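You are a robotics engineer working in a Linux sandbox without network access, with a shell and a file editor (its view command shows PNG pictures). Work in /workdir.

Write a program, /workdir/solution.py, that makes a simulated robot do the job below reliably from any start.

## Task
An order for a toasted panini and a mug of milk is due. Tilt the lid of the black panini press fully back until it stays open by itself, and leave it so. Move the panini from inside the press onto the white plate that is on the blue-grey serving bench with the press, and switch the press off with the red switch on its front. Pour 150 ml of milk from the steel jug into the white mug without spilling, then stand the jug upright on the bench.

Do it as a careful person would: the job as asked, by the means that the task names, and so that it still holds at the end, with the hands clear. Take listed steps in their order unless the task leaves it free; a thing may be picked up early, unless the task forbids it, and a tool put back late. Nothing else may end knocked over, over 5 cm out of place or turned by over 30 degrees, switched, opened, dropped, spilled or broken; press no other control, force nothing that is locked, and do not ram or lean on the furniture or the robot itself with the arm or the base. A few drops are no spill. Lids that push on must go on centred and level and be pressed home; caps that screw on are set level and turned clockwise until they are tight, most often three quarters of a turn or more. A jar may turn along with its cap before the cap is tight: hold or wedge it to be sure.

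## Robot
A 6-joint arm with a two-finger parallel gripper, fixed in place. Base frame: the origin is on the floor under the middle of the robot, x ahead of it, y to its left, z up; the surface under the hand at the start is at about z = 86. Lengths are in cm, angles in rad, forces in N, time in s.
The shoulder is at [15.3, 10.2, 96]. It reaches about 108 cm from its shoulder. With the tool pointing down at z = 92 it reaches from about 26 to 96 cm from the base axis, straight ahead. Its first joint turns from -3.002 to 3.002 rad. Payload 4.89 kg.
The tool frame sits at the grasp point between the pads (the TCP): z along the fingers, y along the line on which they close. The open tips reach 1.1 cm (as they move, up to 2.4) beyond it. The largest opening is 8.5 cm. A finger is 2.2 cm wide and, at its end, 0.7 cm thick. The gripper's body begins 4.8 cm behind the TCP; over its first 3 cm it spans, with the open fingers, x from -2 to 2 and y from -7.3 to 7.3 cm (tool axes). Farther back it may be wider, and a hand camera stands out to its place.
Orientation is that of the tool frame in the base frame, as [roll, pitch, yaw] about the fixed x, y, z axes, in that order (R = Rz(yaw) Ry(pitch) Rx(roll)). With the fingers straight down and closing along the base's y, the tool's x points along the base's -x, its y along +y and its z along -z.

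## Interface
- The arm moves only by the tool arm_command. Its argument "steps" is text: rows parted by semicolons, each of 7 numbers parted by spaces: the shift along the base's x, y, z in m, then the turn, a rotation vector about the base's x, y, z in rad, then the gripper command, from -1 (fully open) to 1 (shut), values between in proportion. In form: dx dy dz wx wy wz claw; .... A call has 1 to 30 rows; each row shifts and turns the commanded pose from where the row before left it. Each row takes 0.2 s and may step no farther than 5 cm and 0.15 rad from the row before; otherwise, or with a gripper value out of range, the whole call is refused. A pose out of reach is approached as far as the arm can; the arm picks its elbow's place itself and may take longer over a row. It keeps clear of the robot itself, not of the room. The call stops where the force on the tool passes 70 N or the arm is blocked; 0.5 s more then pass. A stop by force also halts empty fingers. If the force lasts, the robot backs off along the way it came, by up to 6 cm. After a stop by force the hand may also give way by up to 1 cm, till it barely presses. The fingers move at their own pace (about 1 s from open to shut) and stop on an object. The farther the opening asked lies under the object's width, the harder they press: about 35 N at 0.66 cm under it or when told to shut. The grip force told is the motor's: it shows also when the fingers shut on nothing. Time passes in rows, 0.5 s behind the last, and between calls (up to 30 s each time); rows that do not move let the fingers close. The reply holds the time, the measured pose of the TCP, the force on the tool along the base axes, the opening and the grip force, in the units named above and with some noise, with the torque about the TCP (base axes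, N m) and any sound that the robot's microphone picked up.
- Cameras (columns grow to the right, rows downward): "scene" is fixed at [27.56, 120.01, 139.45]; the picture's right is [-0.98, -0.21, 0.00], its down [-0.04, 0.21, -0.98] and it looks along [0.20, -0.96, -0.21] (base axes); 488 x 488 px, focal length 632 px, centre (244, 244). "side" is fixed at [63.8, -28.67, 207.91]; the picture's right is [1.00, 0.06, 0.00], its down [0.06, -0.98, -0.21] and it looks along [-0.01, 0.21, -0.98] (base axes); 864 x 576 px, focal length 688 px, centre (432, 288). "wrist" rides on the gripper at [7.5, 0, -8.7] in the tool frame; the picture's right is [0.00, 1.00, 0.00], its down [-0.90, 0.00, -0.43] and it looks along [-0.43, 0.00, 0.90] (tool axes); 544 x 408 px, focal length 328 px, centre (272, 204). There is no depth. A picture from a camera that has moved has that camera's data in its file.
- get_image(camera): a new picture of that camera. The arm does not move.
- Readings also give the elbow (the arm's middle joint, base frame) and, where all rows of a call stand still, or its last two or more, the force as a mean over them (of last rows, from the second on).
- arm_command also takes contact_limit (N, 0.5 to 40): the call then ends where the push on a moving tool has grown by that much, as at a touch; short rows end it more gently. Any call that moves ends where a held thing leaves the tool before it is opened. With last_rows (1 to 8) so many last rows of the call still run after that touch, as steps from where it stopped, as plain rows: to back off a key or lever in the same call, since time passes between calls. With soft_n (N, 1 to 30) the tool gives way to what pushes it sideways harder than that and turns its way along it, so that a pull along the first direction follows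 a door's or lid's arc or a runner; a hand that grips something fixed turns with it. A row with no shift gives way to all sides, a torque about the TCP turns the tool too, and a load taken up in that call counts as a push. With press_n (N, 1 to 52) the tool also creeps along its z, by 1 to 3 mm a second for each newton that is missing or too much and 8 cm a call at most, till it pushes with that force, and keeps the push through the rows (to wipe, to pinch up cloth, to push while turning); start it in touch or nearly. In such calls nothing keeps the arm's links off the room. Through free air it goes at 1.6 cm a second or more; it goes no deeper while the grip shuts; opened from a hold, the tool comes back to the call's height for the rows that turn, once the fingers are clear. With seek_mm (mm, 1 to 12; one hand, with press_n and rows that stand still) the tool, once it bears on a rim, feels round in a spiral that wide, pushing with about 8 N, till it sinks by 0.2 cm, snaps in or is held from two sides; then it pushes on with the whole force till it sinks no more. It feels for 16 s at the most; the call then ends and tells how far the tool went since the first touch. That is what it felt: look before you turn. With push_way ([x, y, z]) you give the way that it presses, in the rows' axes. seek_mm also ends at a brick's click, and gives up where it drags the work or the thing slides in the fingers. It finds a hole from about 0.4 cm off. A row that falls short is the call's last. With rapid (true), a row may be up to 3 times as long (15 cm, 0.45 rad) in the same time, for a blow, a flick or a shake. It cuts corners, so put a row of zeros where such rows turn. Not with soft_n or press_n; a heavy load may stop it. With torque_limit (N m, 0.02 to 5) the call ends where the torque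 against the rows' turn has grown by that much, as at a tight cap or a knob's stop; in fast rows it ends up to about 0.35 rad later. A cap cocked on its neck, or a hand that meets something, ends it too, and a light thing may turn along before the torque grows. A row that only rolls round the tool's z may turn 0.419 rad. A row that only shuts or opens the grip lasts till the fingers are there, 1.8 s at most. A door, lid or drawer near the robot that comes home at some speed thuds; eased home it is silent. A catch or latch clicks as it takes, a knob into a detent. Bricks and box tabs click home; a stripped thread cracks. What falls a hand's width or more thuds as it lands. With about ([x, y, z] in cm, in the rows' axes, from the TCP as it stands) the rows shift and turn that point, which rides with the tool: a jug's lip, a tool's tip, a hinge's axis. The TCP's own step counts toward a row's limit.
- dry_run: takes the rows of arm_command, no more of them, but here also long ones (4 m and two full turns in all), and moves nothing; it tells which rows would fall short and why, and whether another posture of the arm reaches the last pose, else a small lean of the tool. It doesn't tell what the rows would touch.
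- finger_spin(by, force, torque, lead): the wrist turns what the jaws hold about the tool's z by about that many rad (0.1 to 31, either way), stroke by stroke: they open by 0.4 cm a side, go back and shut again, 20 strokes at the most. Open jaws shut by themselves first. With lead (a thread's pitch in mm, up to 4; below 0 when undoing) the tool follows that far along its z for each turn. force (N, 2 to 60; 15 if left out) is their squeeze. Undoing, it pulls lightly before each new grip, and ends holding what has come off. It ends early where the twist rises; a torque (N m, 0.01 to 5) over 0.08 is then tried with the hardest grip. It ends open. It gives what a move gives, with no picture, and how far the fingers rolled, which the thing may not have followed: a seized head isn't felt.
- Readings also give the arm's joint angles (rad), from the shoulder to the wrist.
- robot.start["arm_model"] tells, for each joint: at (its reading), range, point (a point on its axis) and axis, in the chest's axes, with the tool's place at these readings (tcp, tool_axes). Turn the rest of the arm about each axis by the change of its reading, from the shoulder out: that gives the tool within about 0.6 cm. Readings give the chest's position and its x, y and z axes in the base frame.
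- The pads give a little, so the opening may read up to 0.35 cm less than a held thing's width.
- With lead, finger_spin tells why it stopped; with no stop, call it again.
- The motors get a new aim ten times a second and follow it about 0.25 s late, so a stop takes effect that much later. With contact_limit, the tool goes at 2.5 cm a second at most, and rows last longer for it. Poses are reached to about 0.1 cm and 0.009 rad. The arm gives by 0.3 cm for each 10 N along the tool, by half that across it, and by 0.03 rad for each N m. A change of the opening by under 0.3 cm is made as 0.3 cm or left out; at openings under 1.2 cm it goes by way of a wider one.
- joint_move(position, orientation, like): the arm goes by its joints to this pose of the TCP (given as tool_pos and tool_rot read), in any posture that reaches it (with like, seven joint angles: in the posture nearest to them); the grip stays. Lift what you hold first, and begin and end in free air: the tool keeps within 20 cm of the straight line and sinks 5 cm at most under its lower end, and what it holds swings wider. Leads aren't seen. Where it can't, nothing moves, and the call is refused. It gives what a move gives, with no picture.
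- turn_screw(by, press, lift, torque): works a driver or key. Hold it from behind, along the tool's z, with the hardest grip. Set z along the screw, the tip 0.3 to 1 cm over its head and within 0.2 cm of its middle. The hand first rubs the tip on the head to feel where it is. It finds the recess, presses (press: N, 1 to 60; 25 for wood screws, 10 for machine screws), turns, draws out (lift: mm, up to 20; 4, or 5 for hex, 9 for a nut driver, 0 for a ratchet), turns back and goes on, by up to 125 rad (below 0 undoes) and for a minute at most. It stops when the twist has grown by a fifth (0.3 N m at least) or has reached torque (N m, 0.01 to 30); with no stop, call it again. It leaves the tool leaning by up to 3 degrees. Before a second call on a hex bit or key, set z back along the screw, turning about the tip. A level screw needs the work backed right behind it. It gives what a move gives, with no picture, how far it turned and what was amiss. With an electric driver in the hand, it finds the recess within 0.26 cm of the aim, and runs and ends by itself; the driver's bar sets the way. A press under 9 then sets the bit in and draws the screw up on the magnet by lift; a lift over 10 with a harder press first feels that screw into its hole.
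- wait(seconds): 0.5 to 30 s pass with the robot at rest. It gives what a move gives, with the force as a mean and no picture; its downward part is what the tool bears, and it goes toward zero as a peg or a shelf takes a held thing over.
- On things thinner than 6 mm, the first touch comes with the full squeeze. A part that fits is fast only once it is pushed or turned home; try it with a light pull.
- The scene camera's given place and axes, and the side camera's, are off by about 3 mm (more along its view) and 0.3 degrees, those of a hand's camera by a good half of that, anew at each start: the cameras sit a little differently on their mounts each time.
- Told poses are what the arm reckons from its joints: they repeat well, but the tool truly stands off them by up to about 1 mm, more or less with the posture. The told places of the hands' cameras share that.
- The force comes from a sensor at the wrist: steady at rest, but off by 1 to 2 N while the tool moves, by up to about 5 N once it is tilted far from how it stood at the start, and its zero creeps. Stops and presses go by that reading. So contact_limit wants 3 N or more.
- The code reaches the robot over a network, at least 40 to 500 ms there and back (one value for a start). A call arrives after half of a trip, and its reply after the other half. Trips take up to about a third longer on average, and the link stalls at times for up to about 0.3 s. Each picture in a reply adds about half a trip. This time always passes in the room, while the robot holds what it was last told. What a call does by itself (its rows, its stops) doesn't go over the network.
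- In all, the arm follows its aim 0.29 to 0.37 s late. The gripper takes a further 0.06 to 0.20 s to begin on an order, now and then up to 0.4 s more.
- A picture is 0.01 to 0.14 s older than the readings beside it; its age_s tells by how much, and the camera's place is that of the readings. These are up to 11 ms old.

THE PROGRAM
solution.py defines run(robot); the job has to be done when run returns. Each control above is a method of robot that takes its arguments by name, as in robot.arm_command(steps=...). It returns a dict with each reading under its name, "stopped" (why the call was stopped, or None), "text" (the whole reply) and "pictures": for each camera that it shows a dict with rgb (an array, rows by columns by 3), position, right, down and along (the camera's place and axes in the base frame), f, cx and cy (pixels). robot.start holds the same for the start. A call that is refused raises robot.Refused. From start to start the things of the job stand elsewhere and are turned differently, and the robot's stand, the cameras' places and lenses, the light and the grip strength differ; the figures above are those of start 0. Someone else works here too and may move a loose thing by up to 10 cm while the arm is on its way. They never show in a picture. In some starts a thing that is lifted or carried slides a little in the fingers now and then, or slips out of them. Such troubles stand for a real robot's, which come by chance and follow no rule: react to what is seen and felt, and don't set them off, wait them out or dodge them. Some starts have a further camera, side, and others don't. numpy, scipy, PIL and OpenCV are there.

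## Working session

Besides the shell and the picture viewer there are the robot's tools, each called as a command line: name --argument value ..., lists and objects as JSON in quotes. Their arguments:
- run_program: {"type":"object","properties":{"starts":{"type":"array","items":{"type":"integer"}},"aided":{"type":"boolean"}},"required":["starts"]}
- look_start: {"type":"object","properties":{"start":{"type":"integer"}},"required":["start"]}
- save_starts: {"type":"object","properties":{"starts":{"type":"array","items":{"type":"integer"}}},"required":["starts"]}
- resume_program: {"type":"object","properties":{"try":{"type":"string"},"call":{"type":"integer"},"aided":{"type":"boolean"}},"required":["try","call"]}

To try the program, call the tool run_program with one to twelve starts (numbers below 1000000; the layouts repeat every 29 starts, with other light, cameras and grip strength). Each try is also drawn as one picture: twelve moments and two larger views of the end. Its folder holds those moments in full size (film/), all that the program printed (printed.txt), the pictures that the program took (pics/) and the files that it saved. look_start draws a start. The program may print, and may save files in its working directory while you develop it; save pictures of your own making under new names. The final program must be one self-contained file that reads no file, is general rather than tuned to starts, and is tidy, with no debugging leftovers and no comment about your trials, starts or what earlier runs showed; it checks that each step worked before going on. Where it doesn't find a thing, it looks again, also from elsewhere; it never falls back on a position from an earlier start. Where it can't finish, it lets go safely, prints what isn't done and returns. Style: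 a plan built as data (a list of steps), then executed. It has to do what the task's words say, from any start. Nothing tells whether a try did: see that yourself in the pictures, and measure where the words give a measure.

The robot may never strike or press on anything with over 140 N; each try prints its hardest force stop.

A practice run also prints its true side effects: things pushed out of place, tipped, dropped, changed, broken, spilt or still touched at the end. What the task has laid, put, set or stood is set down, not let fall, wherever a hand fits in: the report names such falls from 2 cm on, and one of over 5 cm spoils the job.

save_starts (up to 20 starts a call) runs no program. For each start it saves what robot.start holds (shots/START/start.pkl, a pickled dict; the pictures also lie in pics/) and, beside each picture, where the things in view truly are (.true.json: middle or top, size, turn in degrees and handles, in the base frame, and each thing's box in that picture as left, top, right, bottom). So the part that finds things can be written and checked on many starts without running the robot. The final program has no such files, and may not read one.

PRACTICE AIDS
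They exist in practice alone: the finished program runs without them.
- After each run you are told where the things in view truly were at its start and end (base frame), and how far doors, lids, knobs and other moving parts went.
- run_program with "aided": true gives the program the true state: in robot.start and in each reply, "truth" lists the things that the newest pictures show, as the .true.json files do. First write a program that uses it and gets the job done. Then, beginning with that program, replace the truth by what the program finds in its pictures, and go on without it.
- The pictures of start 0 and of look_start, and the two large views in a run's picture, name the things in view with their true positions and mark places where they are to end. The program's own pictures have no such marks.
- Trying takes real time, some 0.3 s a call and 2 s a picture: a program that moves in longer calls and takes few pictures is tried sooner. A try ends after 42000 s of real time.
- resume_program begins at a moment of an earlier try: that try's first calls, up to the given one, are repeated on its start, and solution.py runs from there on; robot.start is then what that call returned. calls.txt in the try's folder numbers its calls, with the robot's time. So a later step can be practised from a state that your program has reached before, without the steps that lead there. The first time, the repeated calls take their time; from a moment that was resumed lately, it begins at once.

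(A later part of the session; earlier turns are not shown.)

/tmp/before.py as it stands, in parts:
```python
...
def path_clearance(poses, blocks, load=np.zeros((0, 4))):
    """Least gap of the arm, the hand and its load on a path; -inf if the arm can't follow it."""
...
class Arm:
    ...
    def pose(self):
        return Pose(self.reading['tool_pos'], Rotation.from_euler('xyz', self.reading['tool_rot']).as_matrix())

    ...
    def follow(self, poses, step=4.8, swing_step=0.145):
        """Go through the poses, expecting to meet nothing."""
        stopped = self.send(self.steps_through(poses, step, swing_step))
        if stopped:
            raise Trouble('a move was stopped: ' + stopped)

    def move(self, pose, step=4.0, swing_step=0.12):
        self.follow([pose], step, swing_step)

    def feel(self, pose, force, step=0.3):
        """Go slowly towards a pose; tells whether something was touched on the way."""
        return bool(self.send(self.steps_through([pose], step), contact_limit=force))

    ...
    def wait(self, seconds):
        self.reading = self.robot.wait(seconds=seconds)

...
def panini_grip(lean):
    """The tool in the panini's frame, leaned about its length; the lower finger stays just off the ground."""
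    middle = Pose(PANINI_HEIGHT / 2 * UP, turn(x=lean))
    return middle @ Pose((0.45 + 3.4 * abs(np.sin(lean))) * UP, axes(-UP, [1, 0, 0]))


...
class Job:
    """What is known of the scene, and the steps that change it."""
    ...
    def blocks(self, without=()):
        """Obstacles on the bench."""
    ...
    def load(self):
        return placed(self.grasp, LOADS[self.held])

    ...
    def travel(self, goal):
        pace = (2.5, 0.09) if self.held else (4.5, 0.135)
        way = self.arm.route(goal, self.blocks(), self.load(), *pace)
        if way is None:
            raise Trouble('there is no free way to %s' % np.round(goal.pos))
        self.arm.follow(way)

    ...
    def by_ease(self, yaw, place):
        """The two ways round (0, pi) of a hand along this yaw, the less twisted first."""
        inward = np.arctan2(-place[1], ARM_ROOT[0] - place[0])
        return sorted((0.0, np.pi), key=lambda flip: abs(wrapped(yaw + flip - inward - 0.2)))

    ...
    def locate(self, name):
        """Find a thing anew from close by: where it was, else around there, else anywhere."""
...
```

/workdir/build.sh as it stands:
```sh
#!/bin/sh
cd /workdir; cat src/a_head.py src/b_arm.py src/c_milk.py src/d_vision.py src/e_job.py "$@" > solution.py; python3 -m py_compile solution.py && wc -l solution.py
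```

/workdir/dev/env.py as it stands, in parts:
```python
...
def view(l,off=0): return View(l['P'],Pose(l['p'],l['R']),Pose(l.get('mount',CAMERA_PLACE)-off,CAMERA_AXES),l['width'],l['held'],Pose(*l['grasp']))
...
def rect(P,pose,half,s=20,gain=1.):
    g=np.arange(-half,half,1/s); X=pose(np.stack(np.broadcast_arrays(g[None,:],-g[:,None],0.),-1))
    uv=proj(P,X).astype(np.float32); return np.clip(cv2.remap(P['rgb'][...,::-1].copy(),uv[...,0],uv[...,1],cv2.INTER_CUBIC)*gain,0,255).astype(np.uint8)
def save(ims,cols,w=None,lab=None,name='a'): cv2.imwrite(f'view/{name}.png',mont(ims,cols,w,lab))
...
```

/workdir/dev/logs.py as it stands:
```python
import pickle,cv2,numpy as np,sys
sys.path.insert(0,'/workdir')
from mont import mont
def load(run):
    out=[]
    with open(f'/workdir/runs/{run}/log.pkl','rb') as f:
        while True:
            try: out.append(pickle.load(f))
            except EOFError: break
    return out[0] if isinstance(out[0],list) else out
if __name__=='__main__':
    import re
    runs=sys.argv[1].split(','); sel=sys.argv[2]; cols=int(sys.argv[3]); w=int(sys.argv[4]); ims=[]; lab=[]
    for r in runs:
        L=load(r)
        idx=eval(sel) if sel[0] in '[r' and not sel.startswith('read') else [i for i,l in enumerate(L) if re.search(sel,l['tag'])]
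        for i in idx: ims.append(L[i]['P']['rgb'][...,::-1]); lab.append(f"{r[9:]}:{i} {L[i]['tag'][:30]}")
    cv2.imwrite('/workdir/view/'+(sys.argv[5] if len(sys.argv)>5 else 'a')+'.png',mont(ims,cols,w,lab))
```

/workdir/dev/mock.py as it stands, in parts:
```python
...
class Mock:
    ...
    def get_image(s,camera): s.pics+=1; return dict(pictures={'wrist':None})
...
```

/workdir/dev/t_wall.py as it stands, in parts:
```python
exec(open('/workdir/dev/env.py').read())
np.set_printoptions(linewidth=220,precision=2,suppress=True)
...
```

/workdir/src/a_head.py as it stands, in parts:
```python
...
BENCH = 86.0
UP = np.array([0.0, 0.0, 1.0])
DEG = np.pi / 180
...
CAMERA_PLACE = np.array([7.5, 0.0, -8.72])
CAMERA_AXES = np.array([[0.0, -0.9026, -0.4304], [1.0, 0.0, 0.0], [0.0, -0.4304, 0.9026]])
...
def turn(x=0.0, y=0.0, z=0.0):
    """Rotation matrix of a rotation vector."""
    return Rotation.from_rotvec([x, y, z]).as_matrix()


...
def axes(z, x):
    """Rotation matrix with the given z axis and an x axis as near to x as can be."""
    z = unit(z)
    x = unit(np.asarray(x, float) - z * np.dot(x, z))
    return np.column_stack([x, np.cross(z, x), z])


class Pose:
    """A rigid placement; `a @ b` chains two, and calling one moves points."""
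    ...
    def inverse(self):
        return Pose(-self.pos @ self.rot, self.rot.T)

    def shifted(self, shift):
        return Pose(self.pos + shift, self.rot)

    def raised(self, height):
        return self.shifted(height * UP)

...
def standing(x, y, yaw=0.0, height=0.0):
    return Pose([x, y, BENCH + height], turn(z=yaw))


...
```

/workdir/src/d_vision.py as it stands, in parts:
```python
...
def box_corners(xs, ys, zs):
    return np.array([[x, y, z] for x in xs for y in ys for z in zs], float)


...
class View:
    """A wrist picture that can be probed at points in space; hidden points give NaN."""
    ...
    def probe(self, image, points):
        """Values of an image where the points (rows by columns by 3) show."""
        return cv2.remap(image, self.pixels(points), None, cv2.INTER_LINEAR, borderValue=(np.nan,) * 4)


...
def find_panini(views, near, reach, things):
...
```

```bash
cd /workdir && cat dev/lean.py dev/env.py | head -120; python3 - <<'EOF'
import json,glob
f=sorted(glob.glob('/workdir/shots/*/pics/*wrist*.true.json'))[:1] or sorted(glob.glob('/workdir/shots/*/*/*.true.json'))[:1]
for g in sorted(glob.glob('/workdir/shots/0/**/*side*.true.json',recursive=True))[:1]:
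    j=json.load(open(g))
    for t in (j if isinstance(j,list) else j.get('things',j)):
        if isinstance(t,dict): print({k:v for k,v in t.items() if k in('name','centre','size','yaw','top')})
EOF
```

```text
# ======== test: leaned grip
def _way(self):
    seen=self.things['panini']; panini=seen@Pose(rot=turn(z=self.by_ease(seen.yaw,seen.pos)[0]))
    lean=max((16*DEG,-16*DEG),key=lambda a:(panini@panini_grip(a)).rot[0,2])
    return panini,lean
Job.way_to_panini=_way
_g=Arm.wait
def _w(self,s):
    _g(self,s); print('w',self.width,self.squeeze,np.round(self.reading['force'],1).tolist())
Arm.wait=_w
_run2=run
def run(robot):
    global PLAN
    def setup(job):
        job.lid_up=True; job.things.update(press=standing(103.3,-2),plate=standing(41.6,-29.7),mug=standing(49.6,-10),jug=standing(34.5,12.4,95*DEG),panini=standing(95,-3,np.pi/2,5.8))
    PLAN=[Step('setup',setup,None,1),PLAN[3]]
    _run2(robot)
import sys,glob,os,re,time
sys.path.insert(0,'/workdir/dev'); os.chdir('/workdir')
from logs import load,mont
for _f in ['src/a_head.py','src/b_arm.py','src/c_milk.py']+(['src/d_vision.py'] if os.path.exists('src/d_vision.py') else []): exec(compile(open(_f).read(),_f,'exec'))
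exec(open('dev/hook.py').read().split('class Spy')[0])
def runs(*pre): return [os.path.basename(r) for p in pre for r in sorted(glob.glob(f'runs/{p}_*')) if os.path.exists(r+'/log.pkl')]
def entries(pat,*pre):
    for r in runs(*pre):
        for i,l in enumerate(load(r)):
            if re.search(pat,l['tag']): l['name']=f'{r[:3]}_{r[9:]}:{i}'; yield l
def view(l,off=0): return View(l['P'],Pose(l['p'],l['R']),Pose(l.get('mount',CAMERA_PLACE)-off,CAMERA_AXES),l['width'],l['held'],Pose(*l['grasp']))
def proj(P,X):
    d=np.asarray(X,float)-P['position']; z=d@P['along']
    return np.stack([P['cx']+P['f']*(d@P['right'])/z,P['cy']+P['f']*(d@P['down'])/z],-1)-.5
def rect(P,pose,half,s=20,gain=1.):
    g=np.arange(-half,half,1/s); X=pose(np.stack(np.broadcast_arrays(g[None,:],-g[:,None],0.),-1))
    uv=proj(P,X).astype(np.float32); return np.clip(cv2.remap(P['rgb'][...,::-1].copy(),uv[...,0],uv[...,1],cv2.INTER_CUBIC)*gain,0,255).astype(np.uint8)
def save(ims,cols,w=None,lab=None,name='a'): cv2.imwrite(f'view/{name}.png',mont(ims,cols,w,lab))
def draw(l,pts,z=1,im=None,col=(0,255,0)):
    if im is None: im=cv2.resize(l['P']['rgb'][...,::-1].copy(),None,fx=z,fy=z,interpolation=cv2.INTER_CUBIC)
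    for u,v in (proj(l['P'],pts).reshape(-1,2)+.5)*z-.5:
        if abs(u)<5000 and abs(v)<5000: cv2.circle(im,(int(round(u)),int(round(v))),1,col,-1)
    return im
{'name': 'panini press lid', 'centre': [90.4, -2.0, 97.9]}
{'name': 'cheese panini', 'centre': [88.0, -2.0, 93.6], 'size': [6.3, 26.8, 3.7], 'yaw': 0.0}
{'name': 'side plate', 'centre': [41.2, -28.4, 87.0], 'size': [20.0, 19.7, 2.0], 'yaw': 139.0}
{'name': 'panini press switch', 'centre': [77.9, -13.0, 88.7]}
{'name': 'steel milk jug', 'centre': [41.7, 26.3, 91.5], 'size': [12.5, 8.6, 11.0], 'yaw': -33.0}
{'name': 'mug', 'centre': [33.7, -6.2, 90.7], 'size': [11.6, 7.8, 9.5], 'yaw': 98.0}
{'name': 'serving bench', 'top': [70.0, -53.3, 86.0], 'size': [190.5, 80.0], 'yaw': -90.0}
```

```bash
cd /workdir && cat > dev/t_cheese.py <<'EOF'
exec(open('/workdir/dev/env.py').read())
import json
from PIL import Image
def picture(f):
    j=json.load(open(f)); P={k:(np.array(v) if isinstance(v,list) else v) for k,v in j.items()}
    P['rgb']=np.array(Image.open(f.replace('.json','.png')).convert('RGB')); return P
def as_view(P):
    cam=Pose(P['position'],np.column_stack([P['right'],P['down'],P['along']])); m=Pose(CAMERA_PLACE,CAMERA_AXES)
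    return View(P,cam@m.inverse(),m,8.5,None,Pose())
def filling(view,panini):
    xs,ys=np.arange(-12,12.1,.25),np.arange(1.6,3.7,.08)
    out=[]
    for side in (1,-1):
        pts=box_corners(xs,side*ys,(1.9,)).reshape(len(xs),len(ys),3)
        red,green,blue=np.moveaxis(view.probe(view.rgb,panini(pts)),2,0)
        y=(2*green-red-blue)/(green+60)
        out.append(np.nanmean(np.nanmax(y,axis=1)))
    return out
ims=[];labs=[]
for r in sorted(glob.glob('runs/03[34]_*')):
    fs=sorted(glob.glob(r+'/pics/*_wrist.json')); row=[]
    J=[json.load(open(f)) for f in fs]
    pl=[j['position'] for j in J if abs(j['position'][2]-126)<.4 and j['position'][1]<-15 and j['along'][2]<-.99][0]
    for f,j in zip(fs,J):
        z=j['position'][2]
        grill=abs(z-120.8)<.3 and j['position'][0]>70; plate=abs(z-116.8)<.3 and np.hypot(*(np.array(j['position'])-pl)[:2])<8
        if not(grill or plate): continue
        P=picture(f); v=as_view(P); h=5.8 if grill else 1.8
        c=P['position']+P['along']*(BENCH+h-z)/P['along'][2]
        things={'press':standing(c[0]+15.3 if grill else 200,c[1]),'plate':standing(*pl[:2])}
        p=find_panini([v],standing(c[0],c[1],np.pi/2,h),14,things)
        if p is None: row.append('none'); continue
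        a,b=filling(v,p); row.append('%s%.0f %.3f'%('g' if grill else 'P',p.yaw/DEG,a-b))
        if r.endswith(('157','156')): ims.append(rect(P,p.raised(1.9),15,14)); labs.append(row[-1])
    print(r[5:],row)
save(ims,4,None,labs)
EOF
python3 dev/t_cheese.py
```

```text
033_start139 ['g91 0.070', 'g91 0.069', 'g90 0.071', 'g90 0.073', 'g89 0.071', 'P60 0.061', 'P60 0.062']
033_start140 ['g91 0.064', 'g91 0.066', 'P107 0.068', 'P107 0.066']
033_start141 ['g91 0.072', 'g91 0.074', 'P76 0.052', 'P76 0.051']
033_start142 ['g91 0.067', 'g91 0.067', 'P61 0.061', 'P62 0.061']
033_start143 ['g90 0.062', 'g91 0.065', 'P92 0.061', 'P92 0.061']
033_start144 ['g91 0.062', 'g91 0.062', 'P92 0.065', 'P92 0.064']
033_start145 ['g91 0.065', 'g91 0.063', 'P61 0.062', 'P61 0.060']
033_start146 ['g91 0.070', 'g91 0.069', 'P92 0.063', 'P91 0.062']
033_start147 ['g91 0.063', 'g91 0.063', 'P92 0.060', 'P92 0.059']
033_start148 ['g91 0.066', 'g91 0.067', 'P77 0.056', 'P77 0.056']
033_start149 ['g91 0.069', 'g91 0.066', 'P92 0.053', 'P91 0.053']
033_start150 ['g91 0.068', 'g91 0.068', 'P92 0.062', 'P92 0.064']
034_start151 ['g91 0.064', 'g91 0.063', 'P46 0.054', 'P47 0.058']
034_start152 ['g91 0.069', 'g91 0.067', 'P61 0.057', 'P61 0.057']
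034_start153 ['g91 0.067', 'g91 0.070', 'P152 0.056', 'P152 0.055']
034_start154 ['g91 0.068', 'g91 0.070', 'P61 0.059', 'P61 0.058']
034_start155 ['g91 0.068', 'g91 0.067', 'P92 0.061', 'P92 0.060']
034_start156 ['g91 0.066', 'g91 0.070', 'g91 0.072', 'g90 0.071', 'P106 0.061', 'P106 0.062']
034_start157 ['g91 0.066', 'g91 0.064', 'P78 -0.086', 'P78 -0.087']
034_start158 ['g91 0.068', 'g91 0.070', 'P137 0.066', 'P137 0.066']
034_start159 ['g90 0.059', 'g91 0.058', 'P92 0.055', 'P91 0.056']
034_start160 ['g91 0.071', 'g91 0.067', 'P107 0.058', 'P107 0.059']
034_start161 ['g91 0.067', 'g91 0.066', 'P61 0.055', 'P61 0.054']
034_start162 ['g91 0.069', 'g91 0.068', 'P106 0.061', 'P106 0.061']
```

View /workdir/view/a.png

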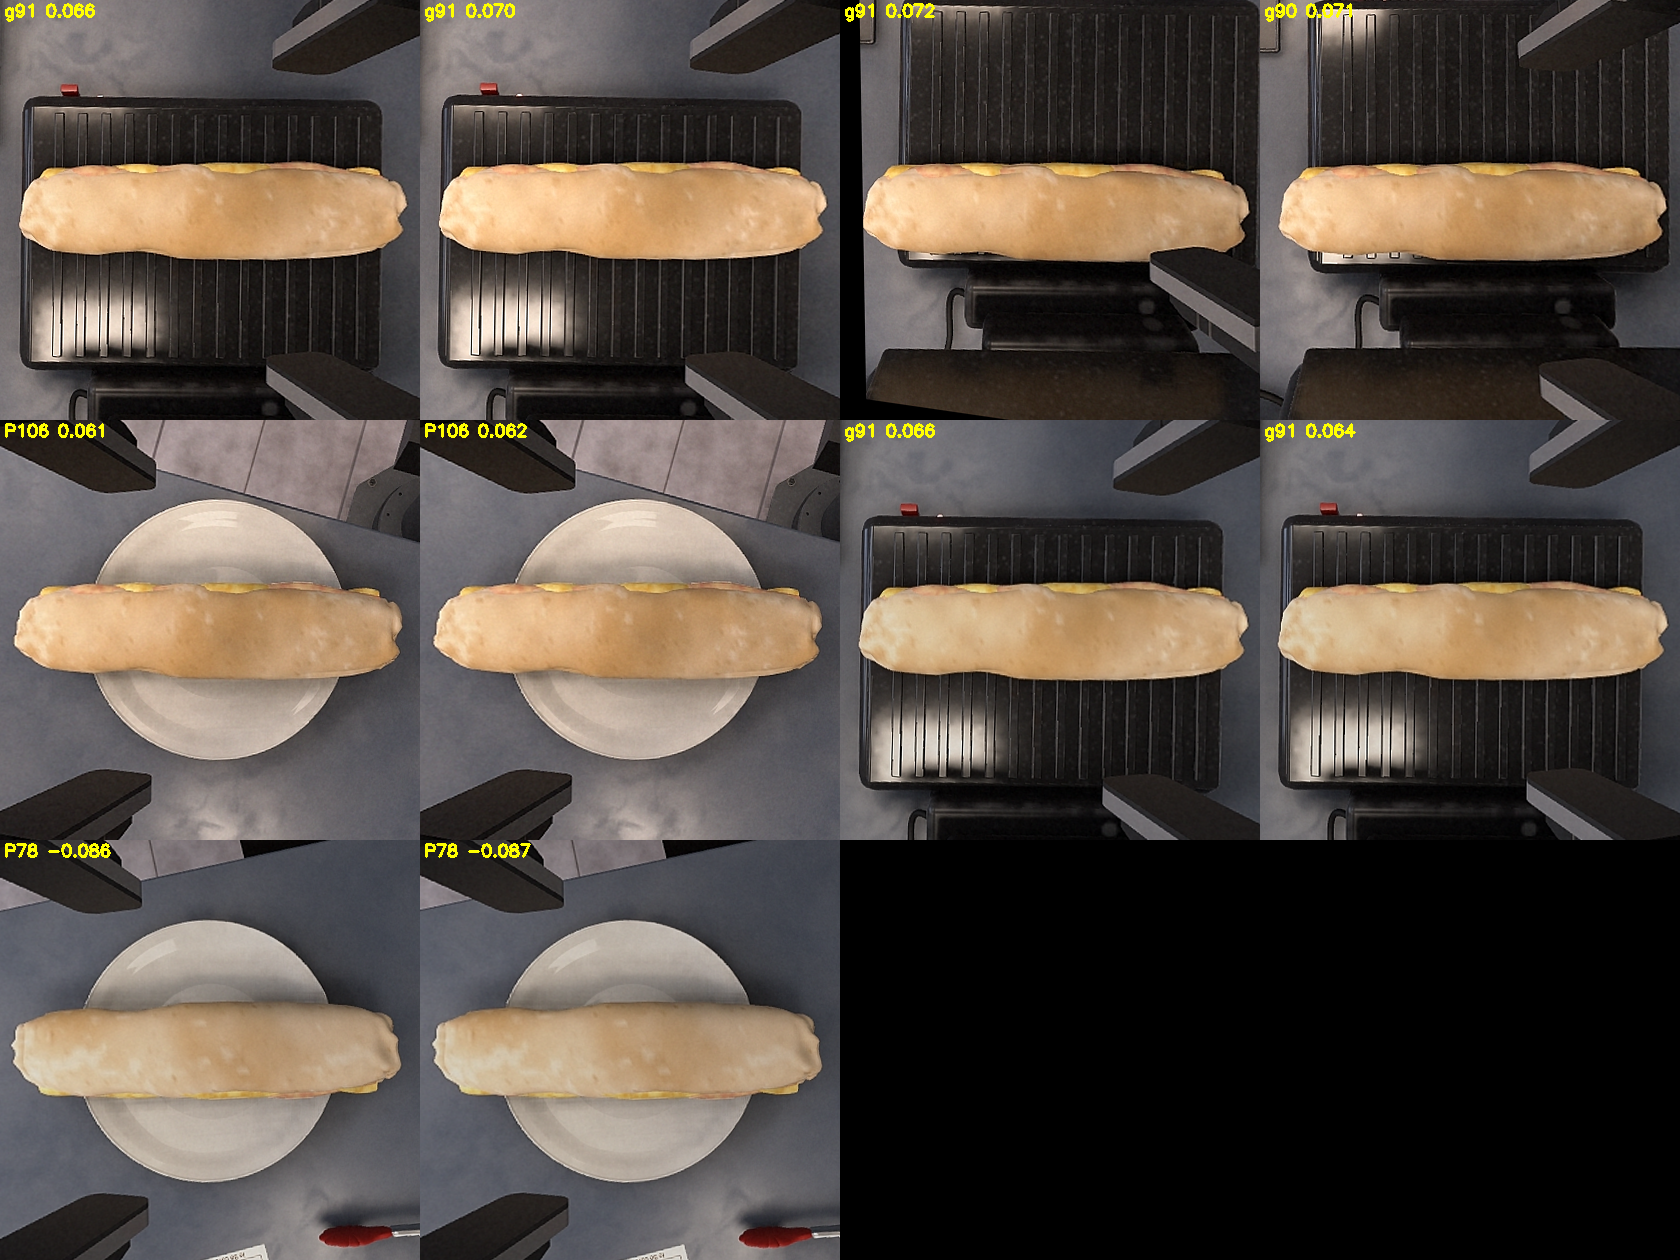

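```bash
cd /workdir && cat > dev/flip1.py <<'EOF'

# ======== test: end over end
def run(robot):
    job=Job(robot); arm=job.arm
    job.lid_up=True; job.things.update(press=standing(98.3,-7),plate=standing(37.3,-27.2),mug=standing(46.9,0.3,-143*DEG),jug=standing(42.9,31.2,169*DEG),panini=standing(37.3,-26.7,78*DEG,1.8))
    p=job.locate('panini'); print(p.pos,p.yaw/DEG, job.by_ease(p.yaw,p.pos))
    p=p@Pose(rot=turn(z=job.by_ease(p.yaw,p.pos)[0]))
    def say(tag):
        arm.wait(0.5); r=arm.reading
        t=[t for t in r.get('truth') or [] if t['name']=='cheese panini']
        print(tag,arm.width,arm.squeeze,np.round(r['force'],1).tolist(),np.round(r['torque'],2).tolist(),t and p.inverse()(t[0]['centre']).round(1))
    d=10.0
    grip=p@Pose([d,0,0])@panini_grip(0)
    job.travel(grip.raised(8)); arm.move(grip.raised(3.3)); print(arm.feel(grip,3,step=.35)); say('down')
    for o in np.arange(6.15,5.0,-.04):
        arm.grip(o+.6); arm.grip(o); say('%.2f'%o)
        if arm.squeeze>4.2: break
    L=d+13.4
    for a in np.arange(15,91,15)*DEG:
        arm.follow([grip.shifted(p.rot@[L*(np.cos(b)-1),0,L*np.sin(b)]) for b in a-np.array([12,9,6,3,0])*DEG])
        robot.get_image(camera='scene'); arm.reading=robot.get_image(camera='side') if 0 else arm.reading
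        say('arc %.0f'%(a/DEG))
    arm.move(arm.pose.raised(3),step=1); robot.get_image(camera='scene'); say('hang')
EOF
./build.sh dev/flip1.py
```

```text
1458 solution.py
```

resume_program --try "034_start157" --call 96 --aided true

```text
start 157: the program crashed; ended at 226 s after 58 calls; force stops 0; side effects: cheese panini tipped; picture: runs/035_start157/film.png
truly, at the start (base frame, cm): panini press lid middle [85.4, -7.0, 97.9], turned to 11.5 degrees (shut 0.0, open 100.0); cheese panini middle [83.0, -7.0, 93.6], turned 0.0 degrees; side plate middle [37.3, -27.2, 87.0], turned 178.0 degrees; panini press switch middle [72.9, -18.0, 88.7], turned to 7.0 degrees (shut -7.0, open 7.0); steel milk jug middle [41.0, 31.6, 91.5], turned -11.0 degrees; mug middle [45.9, -0.5, 90.7], turned -143.0 degrees; serving bench top [65.0, -58.3, 86.0], turned -90.0 degrees
truly, at the end (base frame, cm): panini press lid middle [102.8, -7.0, 106.1], turned to 100.0 degrees (shut 0.0, open 100.0); cheese panini middle [36.3, -30.9, 89.5], turned 168.0 degrees; side plate middle [37.3, -27.1, 87.0], turned 177.0 degrees; panini press switch middle [72.9, -18.0, 88.7], turned to 7.0 degrees (shut -7.0, open 7.0); steel milk jug middle [41.0, 31.6, 91.5], turned -11.0 degrees; mug middle [45.9, -0.5, 90.7], turned -143.0 degrees; serving bench top [65.0, -58.3, 86.0], turned -90.0 degrees; loyalty card middle [56.5, -30.5, 86.0], turned -87.0 degrees; tongs middle [58.5, -8.6, 87.5], turned -92.0 degrees; ink pad middle [69.9, -30.6, 86.8], turned -90.0 degrees; pancake middle [60.5, -55.5, 87.0]; ham panini middle [71.5, -44.3, 88.1]
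truly, parts that move: panini press lid turns from 0 (shut) to 100 (open) degrees: 11.5 at the start, 11.5 to 100 on the way, 100 at the end; panini press switch turns from -7 (shut) to 7 (open) degrees: 7 at the start, 7 to 7 on the way, 7 at the end; spray bottle trigger turns from 0 (shut) to 20 (open) degrees: -0 at the start, -0 to -0 on the way, -0 at the end
[ 37.45336078 -26.75270244  87.8       ] 78.0 [0.0, 3.141592653589793]
False
down 8.53 0.0 [0.2, -1.4, 0.4] [0.21, 0.03, 0.01] [0.  0.2 1.9]
6.15 6.25 0.0 [-0.2, -1.0, 0.8] [0.19, 0.04, 0.01] [0.  0.1 1.9]
6.11 6.15 0.5 [-0.3, -0.6, 0.4] [0.13, 0.05, 0.01] [0.  0.1 1.9]
6.07 6.08 0.3 [0.1, -0.7, 0.5] [0.13, 0.08, 0.0] [0.  0.1 1.9]
6.03 6.08 0.1 [0.4, -1.0, 0.2] [0.15, 0.06, 0.01] [0.  0.1 1.9]
5.99 5.95 0.5 [-0.1, -0.7, 0.5] [0.14, 0.06, 0.0] [0.  0.1 1.9]
5.95 6.0 0.0 [0.5, -0.9, 0.4] [0.14, 0.07, 0.01] [0.  0.1 1.9]
5.91 5.88 0.2 [0.1, -0.7, 0.4] [0.15, 0.06, 0.0] [0.  0.1 1.9]
5.87 5.88 0.1 [0.6, -0.8, 0.3] [0.12, 0.09, 0.01] [0.  0.1 1.9]
5.83 5.88 0.1 [0.2, -0.8, 0.3] [0.12, 0.02, 0.01] [0.  0.1 1.9]
5.79 5.88 0.8 [0.3, -0.8, 0.2] [0.13, 0.04, 0.0] [0.  0.1 1.9]
5.75 5.85 1.7 [0.3, -0.8, 0.1] [0.13, 0.04, 0.0] [0.  0.1 1.9]
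5.71 5.85 1.4 [0.4, -0.5, 0.5] [0.09, 0.07, 0.03] [0.  0.1 1.9]
5.67 5.85 4.0 [0.5, -0.9, 0.5] [0.14, 0.07, 0.02] [0.  0.1 1.9]
5.63 5.85 4.3 [0.4, -1.1, 0.4] [0.17, 0.05, 0.0] [0.  0.1 1.9]
arc 15 5.85 3.9 [-0.1, -0.7, -1.3] [0.03, 0.02, -0.02] [-0.6  0.   5.1]
arc 30 5.85 3.1 [0.4, -0.5, -1.4] [0.05, 0.02, 0.03] [-1.9  0.1  8.1]
arc 45 5.8 2.4 [0.4, -1.0, -1.2] [0.14, 0.06, -0.01] [-3.9  0.  10.8]
Traceback (most recent call last):
  File "solution.py", line 1455, in run
    arm.follow([grip.shifted(p.rot@[L*(np.cos(b)-1),0,L*np.sin(b)]) for b in a-np.array([12,9,6,3,0])*DEG])
    ~~~~~~~~~~^^^^^^^^^^^^^^^^^^^^^^^^^^^^^^^^^^^^^^^^^^^^^^^^^^^^^^^^^^^^^^^^^^^^^^^^^^^^^^^^^^^^^^^^^^^^^
  File "solution.py", line 289, in follow
    raise Trouble('a move was stopped: ' + stopped)
<run_path>.Trouble: a move was stopped: stopped in row 5: the held thing left the tool; the commanded pose is now the measured one
```

```bash
cd /workdir && cat > dev/flip1.py <<'EOF'

# ======== test: end over end
def run(robot):
    job=Job(robot); arm=job.arm
    job.lid_up=True; job.things.update(press=standing(98.3,-7),plate=standing(37.3,-27.2),mug=standing(46.9,0.3,-143*DEG),jug=standing(42.9,31.2,169*DEG),panini=standing(37.3,-26.7,78*DEG,1.8))
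    p=job.locate('panini')
    def say(tag):
        r=arm.reading
        t=[t for t in r.get('truth') or [] if t['name']=='cheese panini']
        c=t and p.inverse()(t[0]['centre']); g=p.inverse()(arm.pose.pos)
        print(tag,arm.width,arm.squeeze,np.round(p.rot.T@r['force'],1).tolist(),t and (c.round(1),round(np.linalg.norm(g-c),2)))
    d=10.0
    grip=p@Pose([d,0,0])@panini_grip(0)
    job.travel(grip.raised(8)); arm.move(grip.raised(3.3)); arm.feel(grip,3,step=.35)
    for o in np.arange(5.75,5.0,-.03):
        arm.grip(o+.6); arm.grip(o); arm.wait(.5)
        if arm.squeeze>4.8: break
    say('grip')
    L=d+13.4; H=18.7
    def at(a,spin): return Pose(grip.pos+p.rot@[L*(np.cos(a)-1),0,H*np.sin(a)],turn(z=spin)@grip.rot)
    spin=max((np.pi,-np.pi),key=lambda s:path_clearance([at(np.pi/2,s*k/12) for k in range(13)]+[at(0,s)],job.blocks(['panini','plate'])))
    print(spin)
    try:
      for way,s in ((np.arange(5,91,5),0),(np.arange(85,-1,-5),spin)):
        if s: arm.follow([at(np.pi/2,s*k/24) for k in range(1,25)]); robot.get_image(camera='scene'); say('spun')
        for a in way:
            arm.move(at(a*DEG,s),step=1)
            H+=0.12*np.clip(arm.squeeze-5.2,-1.5,1.5)
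            if a%15==0: robot.get_image(camera='scene')
            say('arc %.0f %.1f'%(a,H))
    except Trouble as t: print(t)
    arm.grip(8.5); arm.move(arm.pose.raised(8))
EOF
./build.sh dev/flip1.py
```

```text
1467 solution.py
```

resume_program --try "034_start157" --call 96 --aided true

```text
start 157: the program ran to its end; ended at 212 s after 47 calls; force stops 0; side effects: cheese panini tipped; picture: runs/036_start157/film.png
truly, at the start (base frame, cm): panini press lid middle [85.4, -7.0, 97.9], turned to 11.5 degrees (shut 0.0, open 100.0); cheese panini middle [83.0, -7.0, 93.6], turned 0.0 degrees; side plate middle [37.3, -27.2, 87.0], turned 178.0 degrees; panini press switch middle [72.9, -18.0, 88.7], turned to 7.0 degrees (shut -7.0, open 7.0); steel milk jug middle [41.0, 31.6, 91.5], turned -11.0 degrees; mug middle [45.9, -0.5, 90.7], turned -143.0 degrees; serving bench top [65.0, -58.3, 86.0], turned -90.0 degrees
truly, at the end (base frame, cm): panini press lid middle [102.8, -7.0, 106.1], turned to 100.0 degrees (shut 0.0, open 100.0); cheese panini middle [37.1, -27.4, 89.7], turned 169.0 degrees; side plate middle [37.3, -27.2, 87.0], turned 177.0 degrees; panini press switch middle [72.9, -18.0, 88.7], turned to 7.0 degrees (shut -7.0, open 7.0); steel milk jug middle [41.0, 31.6, 91.5], turned -11.0 degrees; mug middle [45.9, -0.5, 90.7], turned -143.0 degrees; serving bench top [65.0, -58.3, 86.0], turned -90.0 degrees; loyalty card middle [56.5, -30.5, 86.0], turned -87.0 degrees; pancake middle [60.5, -55.5, 87.0]; ink pad middle [69.9, -30.6, 86.8], turned -90.0 degrees
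truly, parts that move: panini press lid turns from 0 (shut) to 100 (open) degrees: 11.5 at the start, 11.5 to 100 on the way, 100 at the end; panini press switch turns from -7 (shut) to 7 (open) degrees: 7 at the start, 7 to 7 on the way, 7 at the end
grip 5.85 6.1 [-0.5, -0.3, 0.4] (array([0.1, 0.1, 1.9]), np.float64(9.92))
3.141592653589793
arc 5 18.8 5.85 6.1 [0.2, -0.5, -0.9] (array([0.1, 0.1, 2.7]), np.float64(9.98))
arc 10 18.9 5.85 5.7 [-0.5, -0.1, -0.8] (array([-0.3,  0.1,  3.6]), np.float64(10.14))
arc 15 18.9 5.85 5.8 [-0.3, -0.2, -0.8] (array([-0.6,  0. ,  4.5]), np.float64(10.19))
arc 20 19.0 5.85 6.0 [-0.7, -0.1, -1.0] (array([-1. ,  0. ,  5.3]), np.float64(10.26))
arc 25 19.1 5.85 5.9 [-0.1, -0.0, -0.9] (array([-1.6,  0. ,  6.1]), np.float64(10.28))
arc 30 19.2 5.85 5.9 [-0.3, -0.4, -1.0] (array([-2.2, -0.1,  6.8]), np.float64(10.41))
arc 35 19.3 5.85 5.8 [-1.0, -0.5, -1.5] (array([-3. ,  0. ,  7.5]), np.float64(10.49))
arc 40 19.3 5.8 5.3 [-0.6, 0.5, -1.8] (array([-3.7,  0.1,  8.2]), np.float64(10.5))
arc 45 19.2 5.8 4.4 [-0.3, -0.7, -1.3] (array([-4.6, -0. ,  8.7]), np.float64(10.59))
arc 50 19.2 5.8 5.0 [0.4, -0.6, -0.3] (array([-5.5,  0. ,  9.3]), np.float64(10.56))
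arc 55 19.2 5.8 5.4 [0.1, 0.0, -0.1] (array([-6.6,  0.1,  9.8]), np.float64(10.53))
arc 60 19.2 5.8 5.5 [1.0, -0.5, 1.8] (array([-7.7, -0. , 10.3]), np.float64(10.56))
arc 65 19.2 5.8 4.9 [1.5, -0.5, 4.0] (array([-8.8,  0. , 10.8]), np.float64(10.44))
arc 70 19.0 5.67 3.3 [0.1, -0.2, 0.6] (array([-10.1,   0.1,  11.2]), np.float64(10.21))
a move was stopped: stopped in row 2: the held thing left the tool; the commanded pose is now the measured one
```

```bash
cd /workdir && cat > dev/flip1.py <<'EOF'

# ======== test: end over end
def run(robot):
    job=Job(robot); arm=job.arm
    job.lid_up=True; job.things.update(press=standing(98.3,-7),plate=standing(37.3,-27.2),mug=standing(46.9,0.3,-143*DEG),jug=standing(42.9,31.2,169*DEG),panini=standing(37.3,-26.7,78*DEG,1.8))
    p0=job.locate('panini')
    def say(tag):
        r=arm.reading
        t=[t for t in r.get('truth') or [] if t['name']=='cheese panini']
        c=t and p.inverse()(t[0]['centre']); g=p.inverse()(arm.pose([0,0,1.6]))
        print(tag,arm.width,arm.squeeze,np.round(p.rot.T@r['force'],1).tolist(),t and (c.round(1),(g-c).round(1),float(round(np.linalg.norm(g-c),2))))
    s=8.3; SL=50*DEG
    def at(p,a,roll):
        foot=np.array([-13.3,0,-1.8])+turn(y=-a)@[13.3+s,0,1.0]
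        rim=np.array([-10,0,0.2])+turn(y=-a)@[10+s,0,1.65]
        q=max(foot,rim,key=lambda v:v[2])-0.3*np.sin(a)*UP
        return p@Pose(q,turn(y=SL*(1-a/(np.pi/2)))@turn(z=roll)@axes(-UP,[1,0,0]))@Pose([0,0,-1.6])
    A=np.arange(0,91,3)*DEG
    def way(p,r0,r1): return [at(p,a,r0) for a in A]+[at(p,np.pi/2,r) for r in np.linspace(r0,r1,25)]+[at(p,a,r1) for a in A[::-1]]
    opts=[(p0@Pose(rot=turn(z=e)),r0,r0+d) for e in (0,np.pi) for r0 in (0,np.pi) for d in (np.pi,-np.pi)]
    sc=[path_clearance(way(*o),job.blocks(['panini','plate'])) for o in opts]; print(np.round(sc,1))
    p,r0,r1=opts[int(np.argmax(sc))]; W=way(p,r0,r1); grip=W[0]
    job.travel(grip.raised(10)); arm.move(grip.raised(3.3)); print(arm.feel(grip,4,step=.35))
    for o in np.arange(6.0,5.0,-.04):
        arm.grip(o+.6); arm.grip(o); arm.wait(.5)
        if arm.squeeze>4.5: break
    say('grip %.2f'%o)
    try:
        for i in range(1,len(W),5):
            arm.follow(W[i:i+5]); robot.get_image(camera='scene'); say('%d'%i)
    except Trouble as t: print(t)
    arm.grip(8.5); arm.move(arm.pose.raised(10))
EOF
./build.sh dev/flip1.py
```

```text
1467 solution.py
```

resume_program --try "034_start157" --call 96 --aided true

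```text
start 157: the program ran to its end; ended at 229 s after 61 calls; force stops 0; side effects: none; picture: runs/037_start157/film.png
truly, at the start (base frame, cm): panini press lid middle [85.4, -7.0, 97.9], turned to 11.5 degrees (shut 0.0, open 100.0); cheese panini middle [83.0, -7.0, 93.6], turned 0.0 degrees; side plate middle [37.3, -27.2, 87.0], turned 178.0 degrees; panini press switch middle [72.9, -18.0, 88.7], turned to 7.0 degrees (shut -7.0, open 7.0); steel milk jug middle [41.0, 31.6, 91.5], turned -11.0 degrees; mug middle [45.9, -0.5, 90.7], turned -143.0 degrees; serving bench top [65.0, -58.3, 86.0], turned -90.0 degrees
truly, at the end (base frame, cm): panini press lid middle [102.8, -7.0, 106.1], turned to 100.0 degrees (shut 0.0, open 100.0); cheese panini middle [37.2, -27.7, 89.7], turned -12.0 degrees; side plate middle [37.3, -27.2, 87.0], turned 178.0 degrees; panini press switch middle [72.9, -18.0, 88.7], turned to 7.0 degrees (shut -7.0, open 7.0); steel milk jug middle [41.0, 31.6, 91.5], turned -11.0 degrees; mug middle [45.9, -0.5, 90.7], turned -143.0 degrees; serving bench top [65.0, -58.3, 86.0], turned -90.0 degrees; loyalty card middle [56.5, -30.5, 86.0], turned -87.0 degrees; pancake middle [60.5, -55.5, 87.0]; ink pad middle [69.9, -30.6, 86.8], turned -90.0 degrees; ham panini middle [71.5, -44.3, 88.1]; tongs middle [58.5, -8.6, 87.5], turned -92.0 degrees; walnut brownie middle [60.0, -67.7, 87.9]; raspberry doughnut middle [71.5, -53.9, 87.9]
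truly, parts that move: panini press lid turns from 0 (shut) to 100 (open) degrees: 11.5 at the start, 11.5 to 100 on the way, 100 at the end; panini press switch turns from -7 (shut) to 7 (open) degrees: 7 at the start, 7 to 7 on the way, 7 at the end
[-1.9 -inf -inf -1.9 -inf  3.   3.  -inf]
False
grip 5.80 6.08 6.6 [-2.2, 0.4, 1.0] (array([-0.2, -0.2,  1.9]), array([ 8.4,  0.1, -0. ]), 8.44)
1 6.08 5.5 [-1.4, 0.2, -1.0] (array([-0.8, -0.1,  4.3]), array([8.1, 0.1, 2.2]), 8.34)
6 6.08 5.9 [-0.6, -0.3, -1.3] (array([-2.2,  0. ,  6.5]), array([7.2, 0.1, 4.1]), 8.3)
11 6.08 5.9 [-0.4, 0.3, -1.0] (array([-4.1, -0.1,  8.3]), array([5.8, 0.1, 5.8]), 8.24)
16 6.08 5.2 [-0.0, 0.6, -1.5] (array([-7.5, -0.1, 10.1]), array([4.2, 0.1, 7. ]), 8.21)
21 6.08 5.9 [1.4, 0.3, 2.5] (array([-10.9,  -0.1,  11.3]), array([2.2, 0. , 7.8]), 8.12)
26 6.08 6.0 [0.1, 0.2, 5.1] (array([-14.6,  -0.1,  11.6]), array([0.2, 0.1, 8. ]), 8.01)
31 6.12 6.8 [0.4, 0.7, 3.4] (array([-14.5,   0.2,  11.6]), array([ 0.3, -0.2,  7.8]), 7.85)
36 6.12 6.8 [0.4, 0.6, 0.8] (array([-14.5,   0.3,  11.6]), array([ 0.1, -0.3,  7.8]), 7.84)
41 6.12 6.8 [1.0, 0.1, 0.0] (array([-14.3,   0.4,  11.6]), array([-0.1, -0.4,  7.8]), 7.84)
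46 6.12 7.1 [0.0, 0.0, -2.0] (array([-13.8,   0.3,  11.7]), array([-0.4, -0.3,  7.8]), 7.77)
51 6.12 6.3 [0.7, 0.5, -2.7] (array([-14. ,   0.1,  11.7]), array([-0.3, -0.1,  7.8]), 7.82)
56 6.12 6.7 [0.0, 0.3, 1.7] (array([-10.4,   0. ,  11.6]), array([ 0.6, -0.1,  7.8]), 7.83)
61 6.25 9.1 [2.3, 0.8, 6.2] (array([-6.8,  0.1, 10.9]), array([ 2.6, -0.1,  6.9]), 7.37)
66 6.2 10.5 [-0.2, -0.5, 0.0] (array([-4.3, -0. ,  8.8]), array([4.6, 0.1, 5.6]), 7.22)
71 6.2 10.2 [-1.7, 0.5, -0.5] (array([-1.5, -0. ,  7.3]), array([6. , 0. , 4.1]), 7.27)
76 6.2 10.7 [-1.3, 0.2, -0.7] (array([ 0. , -0. ,  4.9]), array([6.9, 0. , 2.4]), 7.27)
81 6.2 10.4 [-1.1, -0.3, -0.6] (array([ 0.9, -0. ,  2.2]), array([7.3, 0. , 0.6]), 7.28)
86 6.25 10.8 [-3.1, -0.5, 8.2] (array([ 0.9, -0. ,  1.9]), array([7.3, 0. , 0.2]), 7.33)
```

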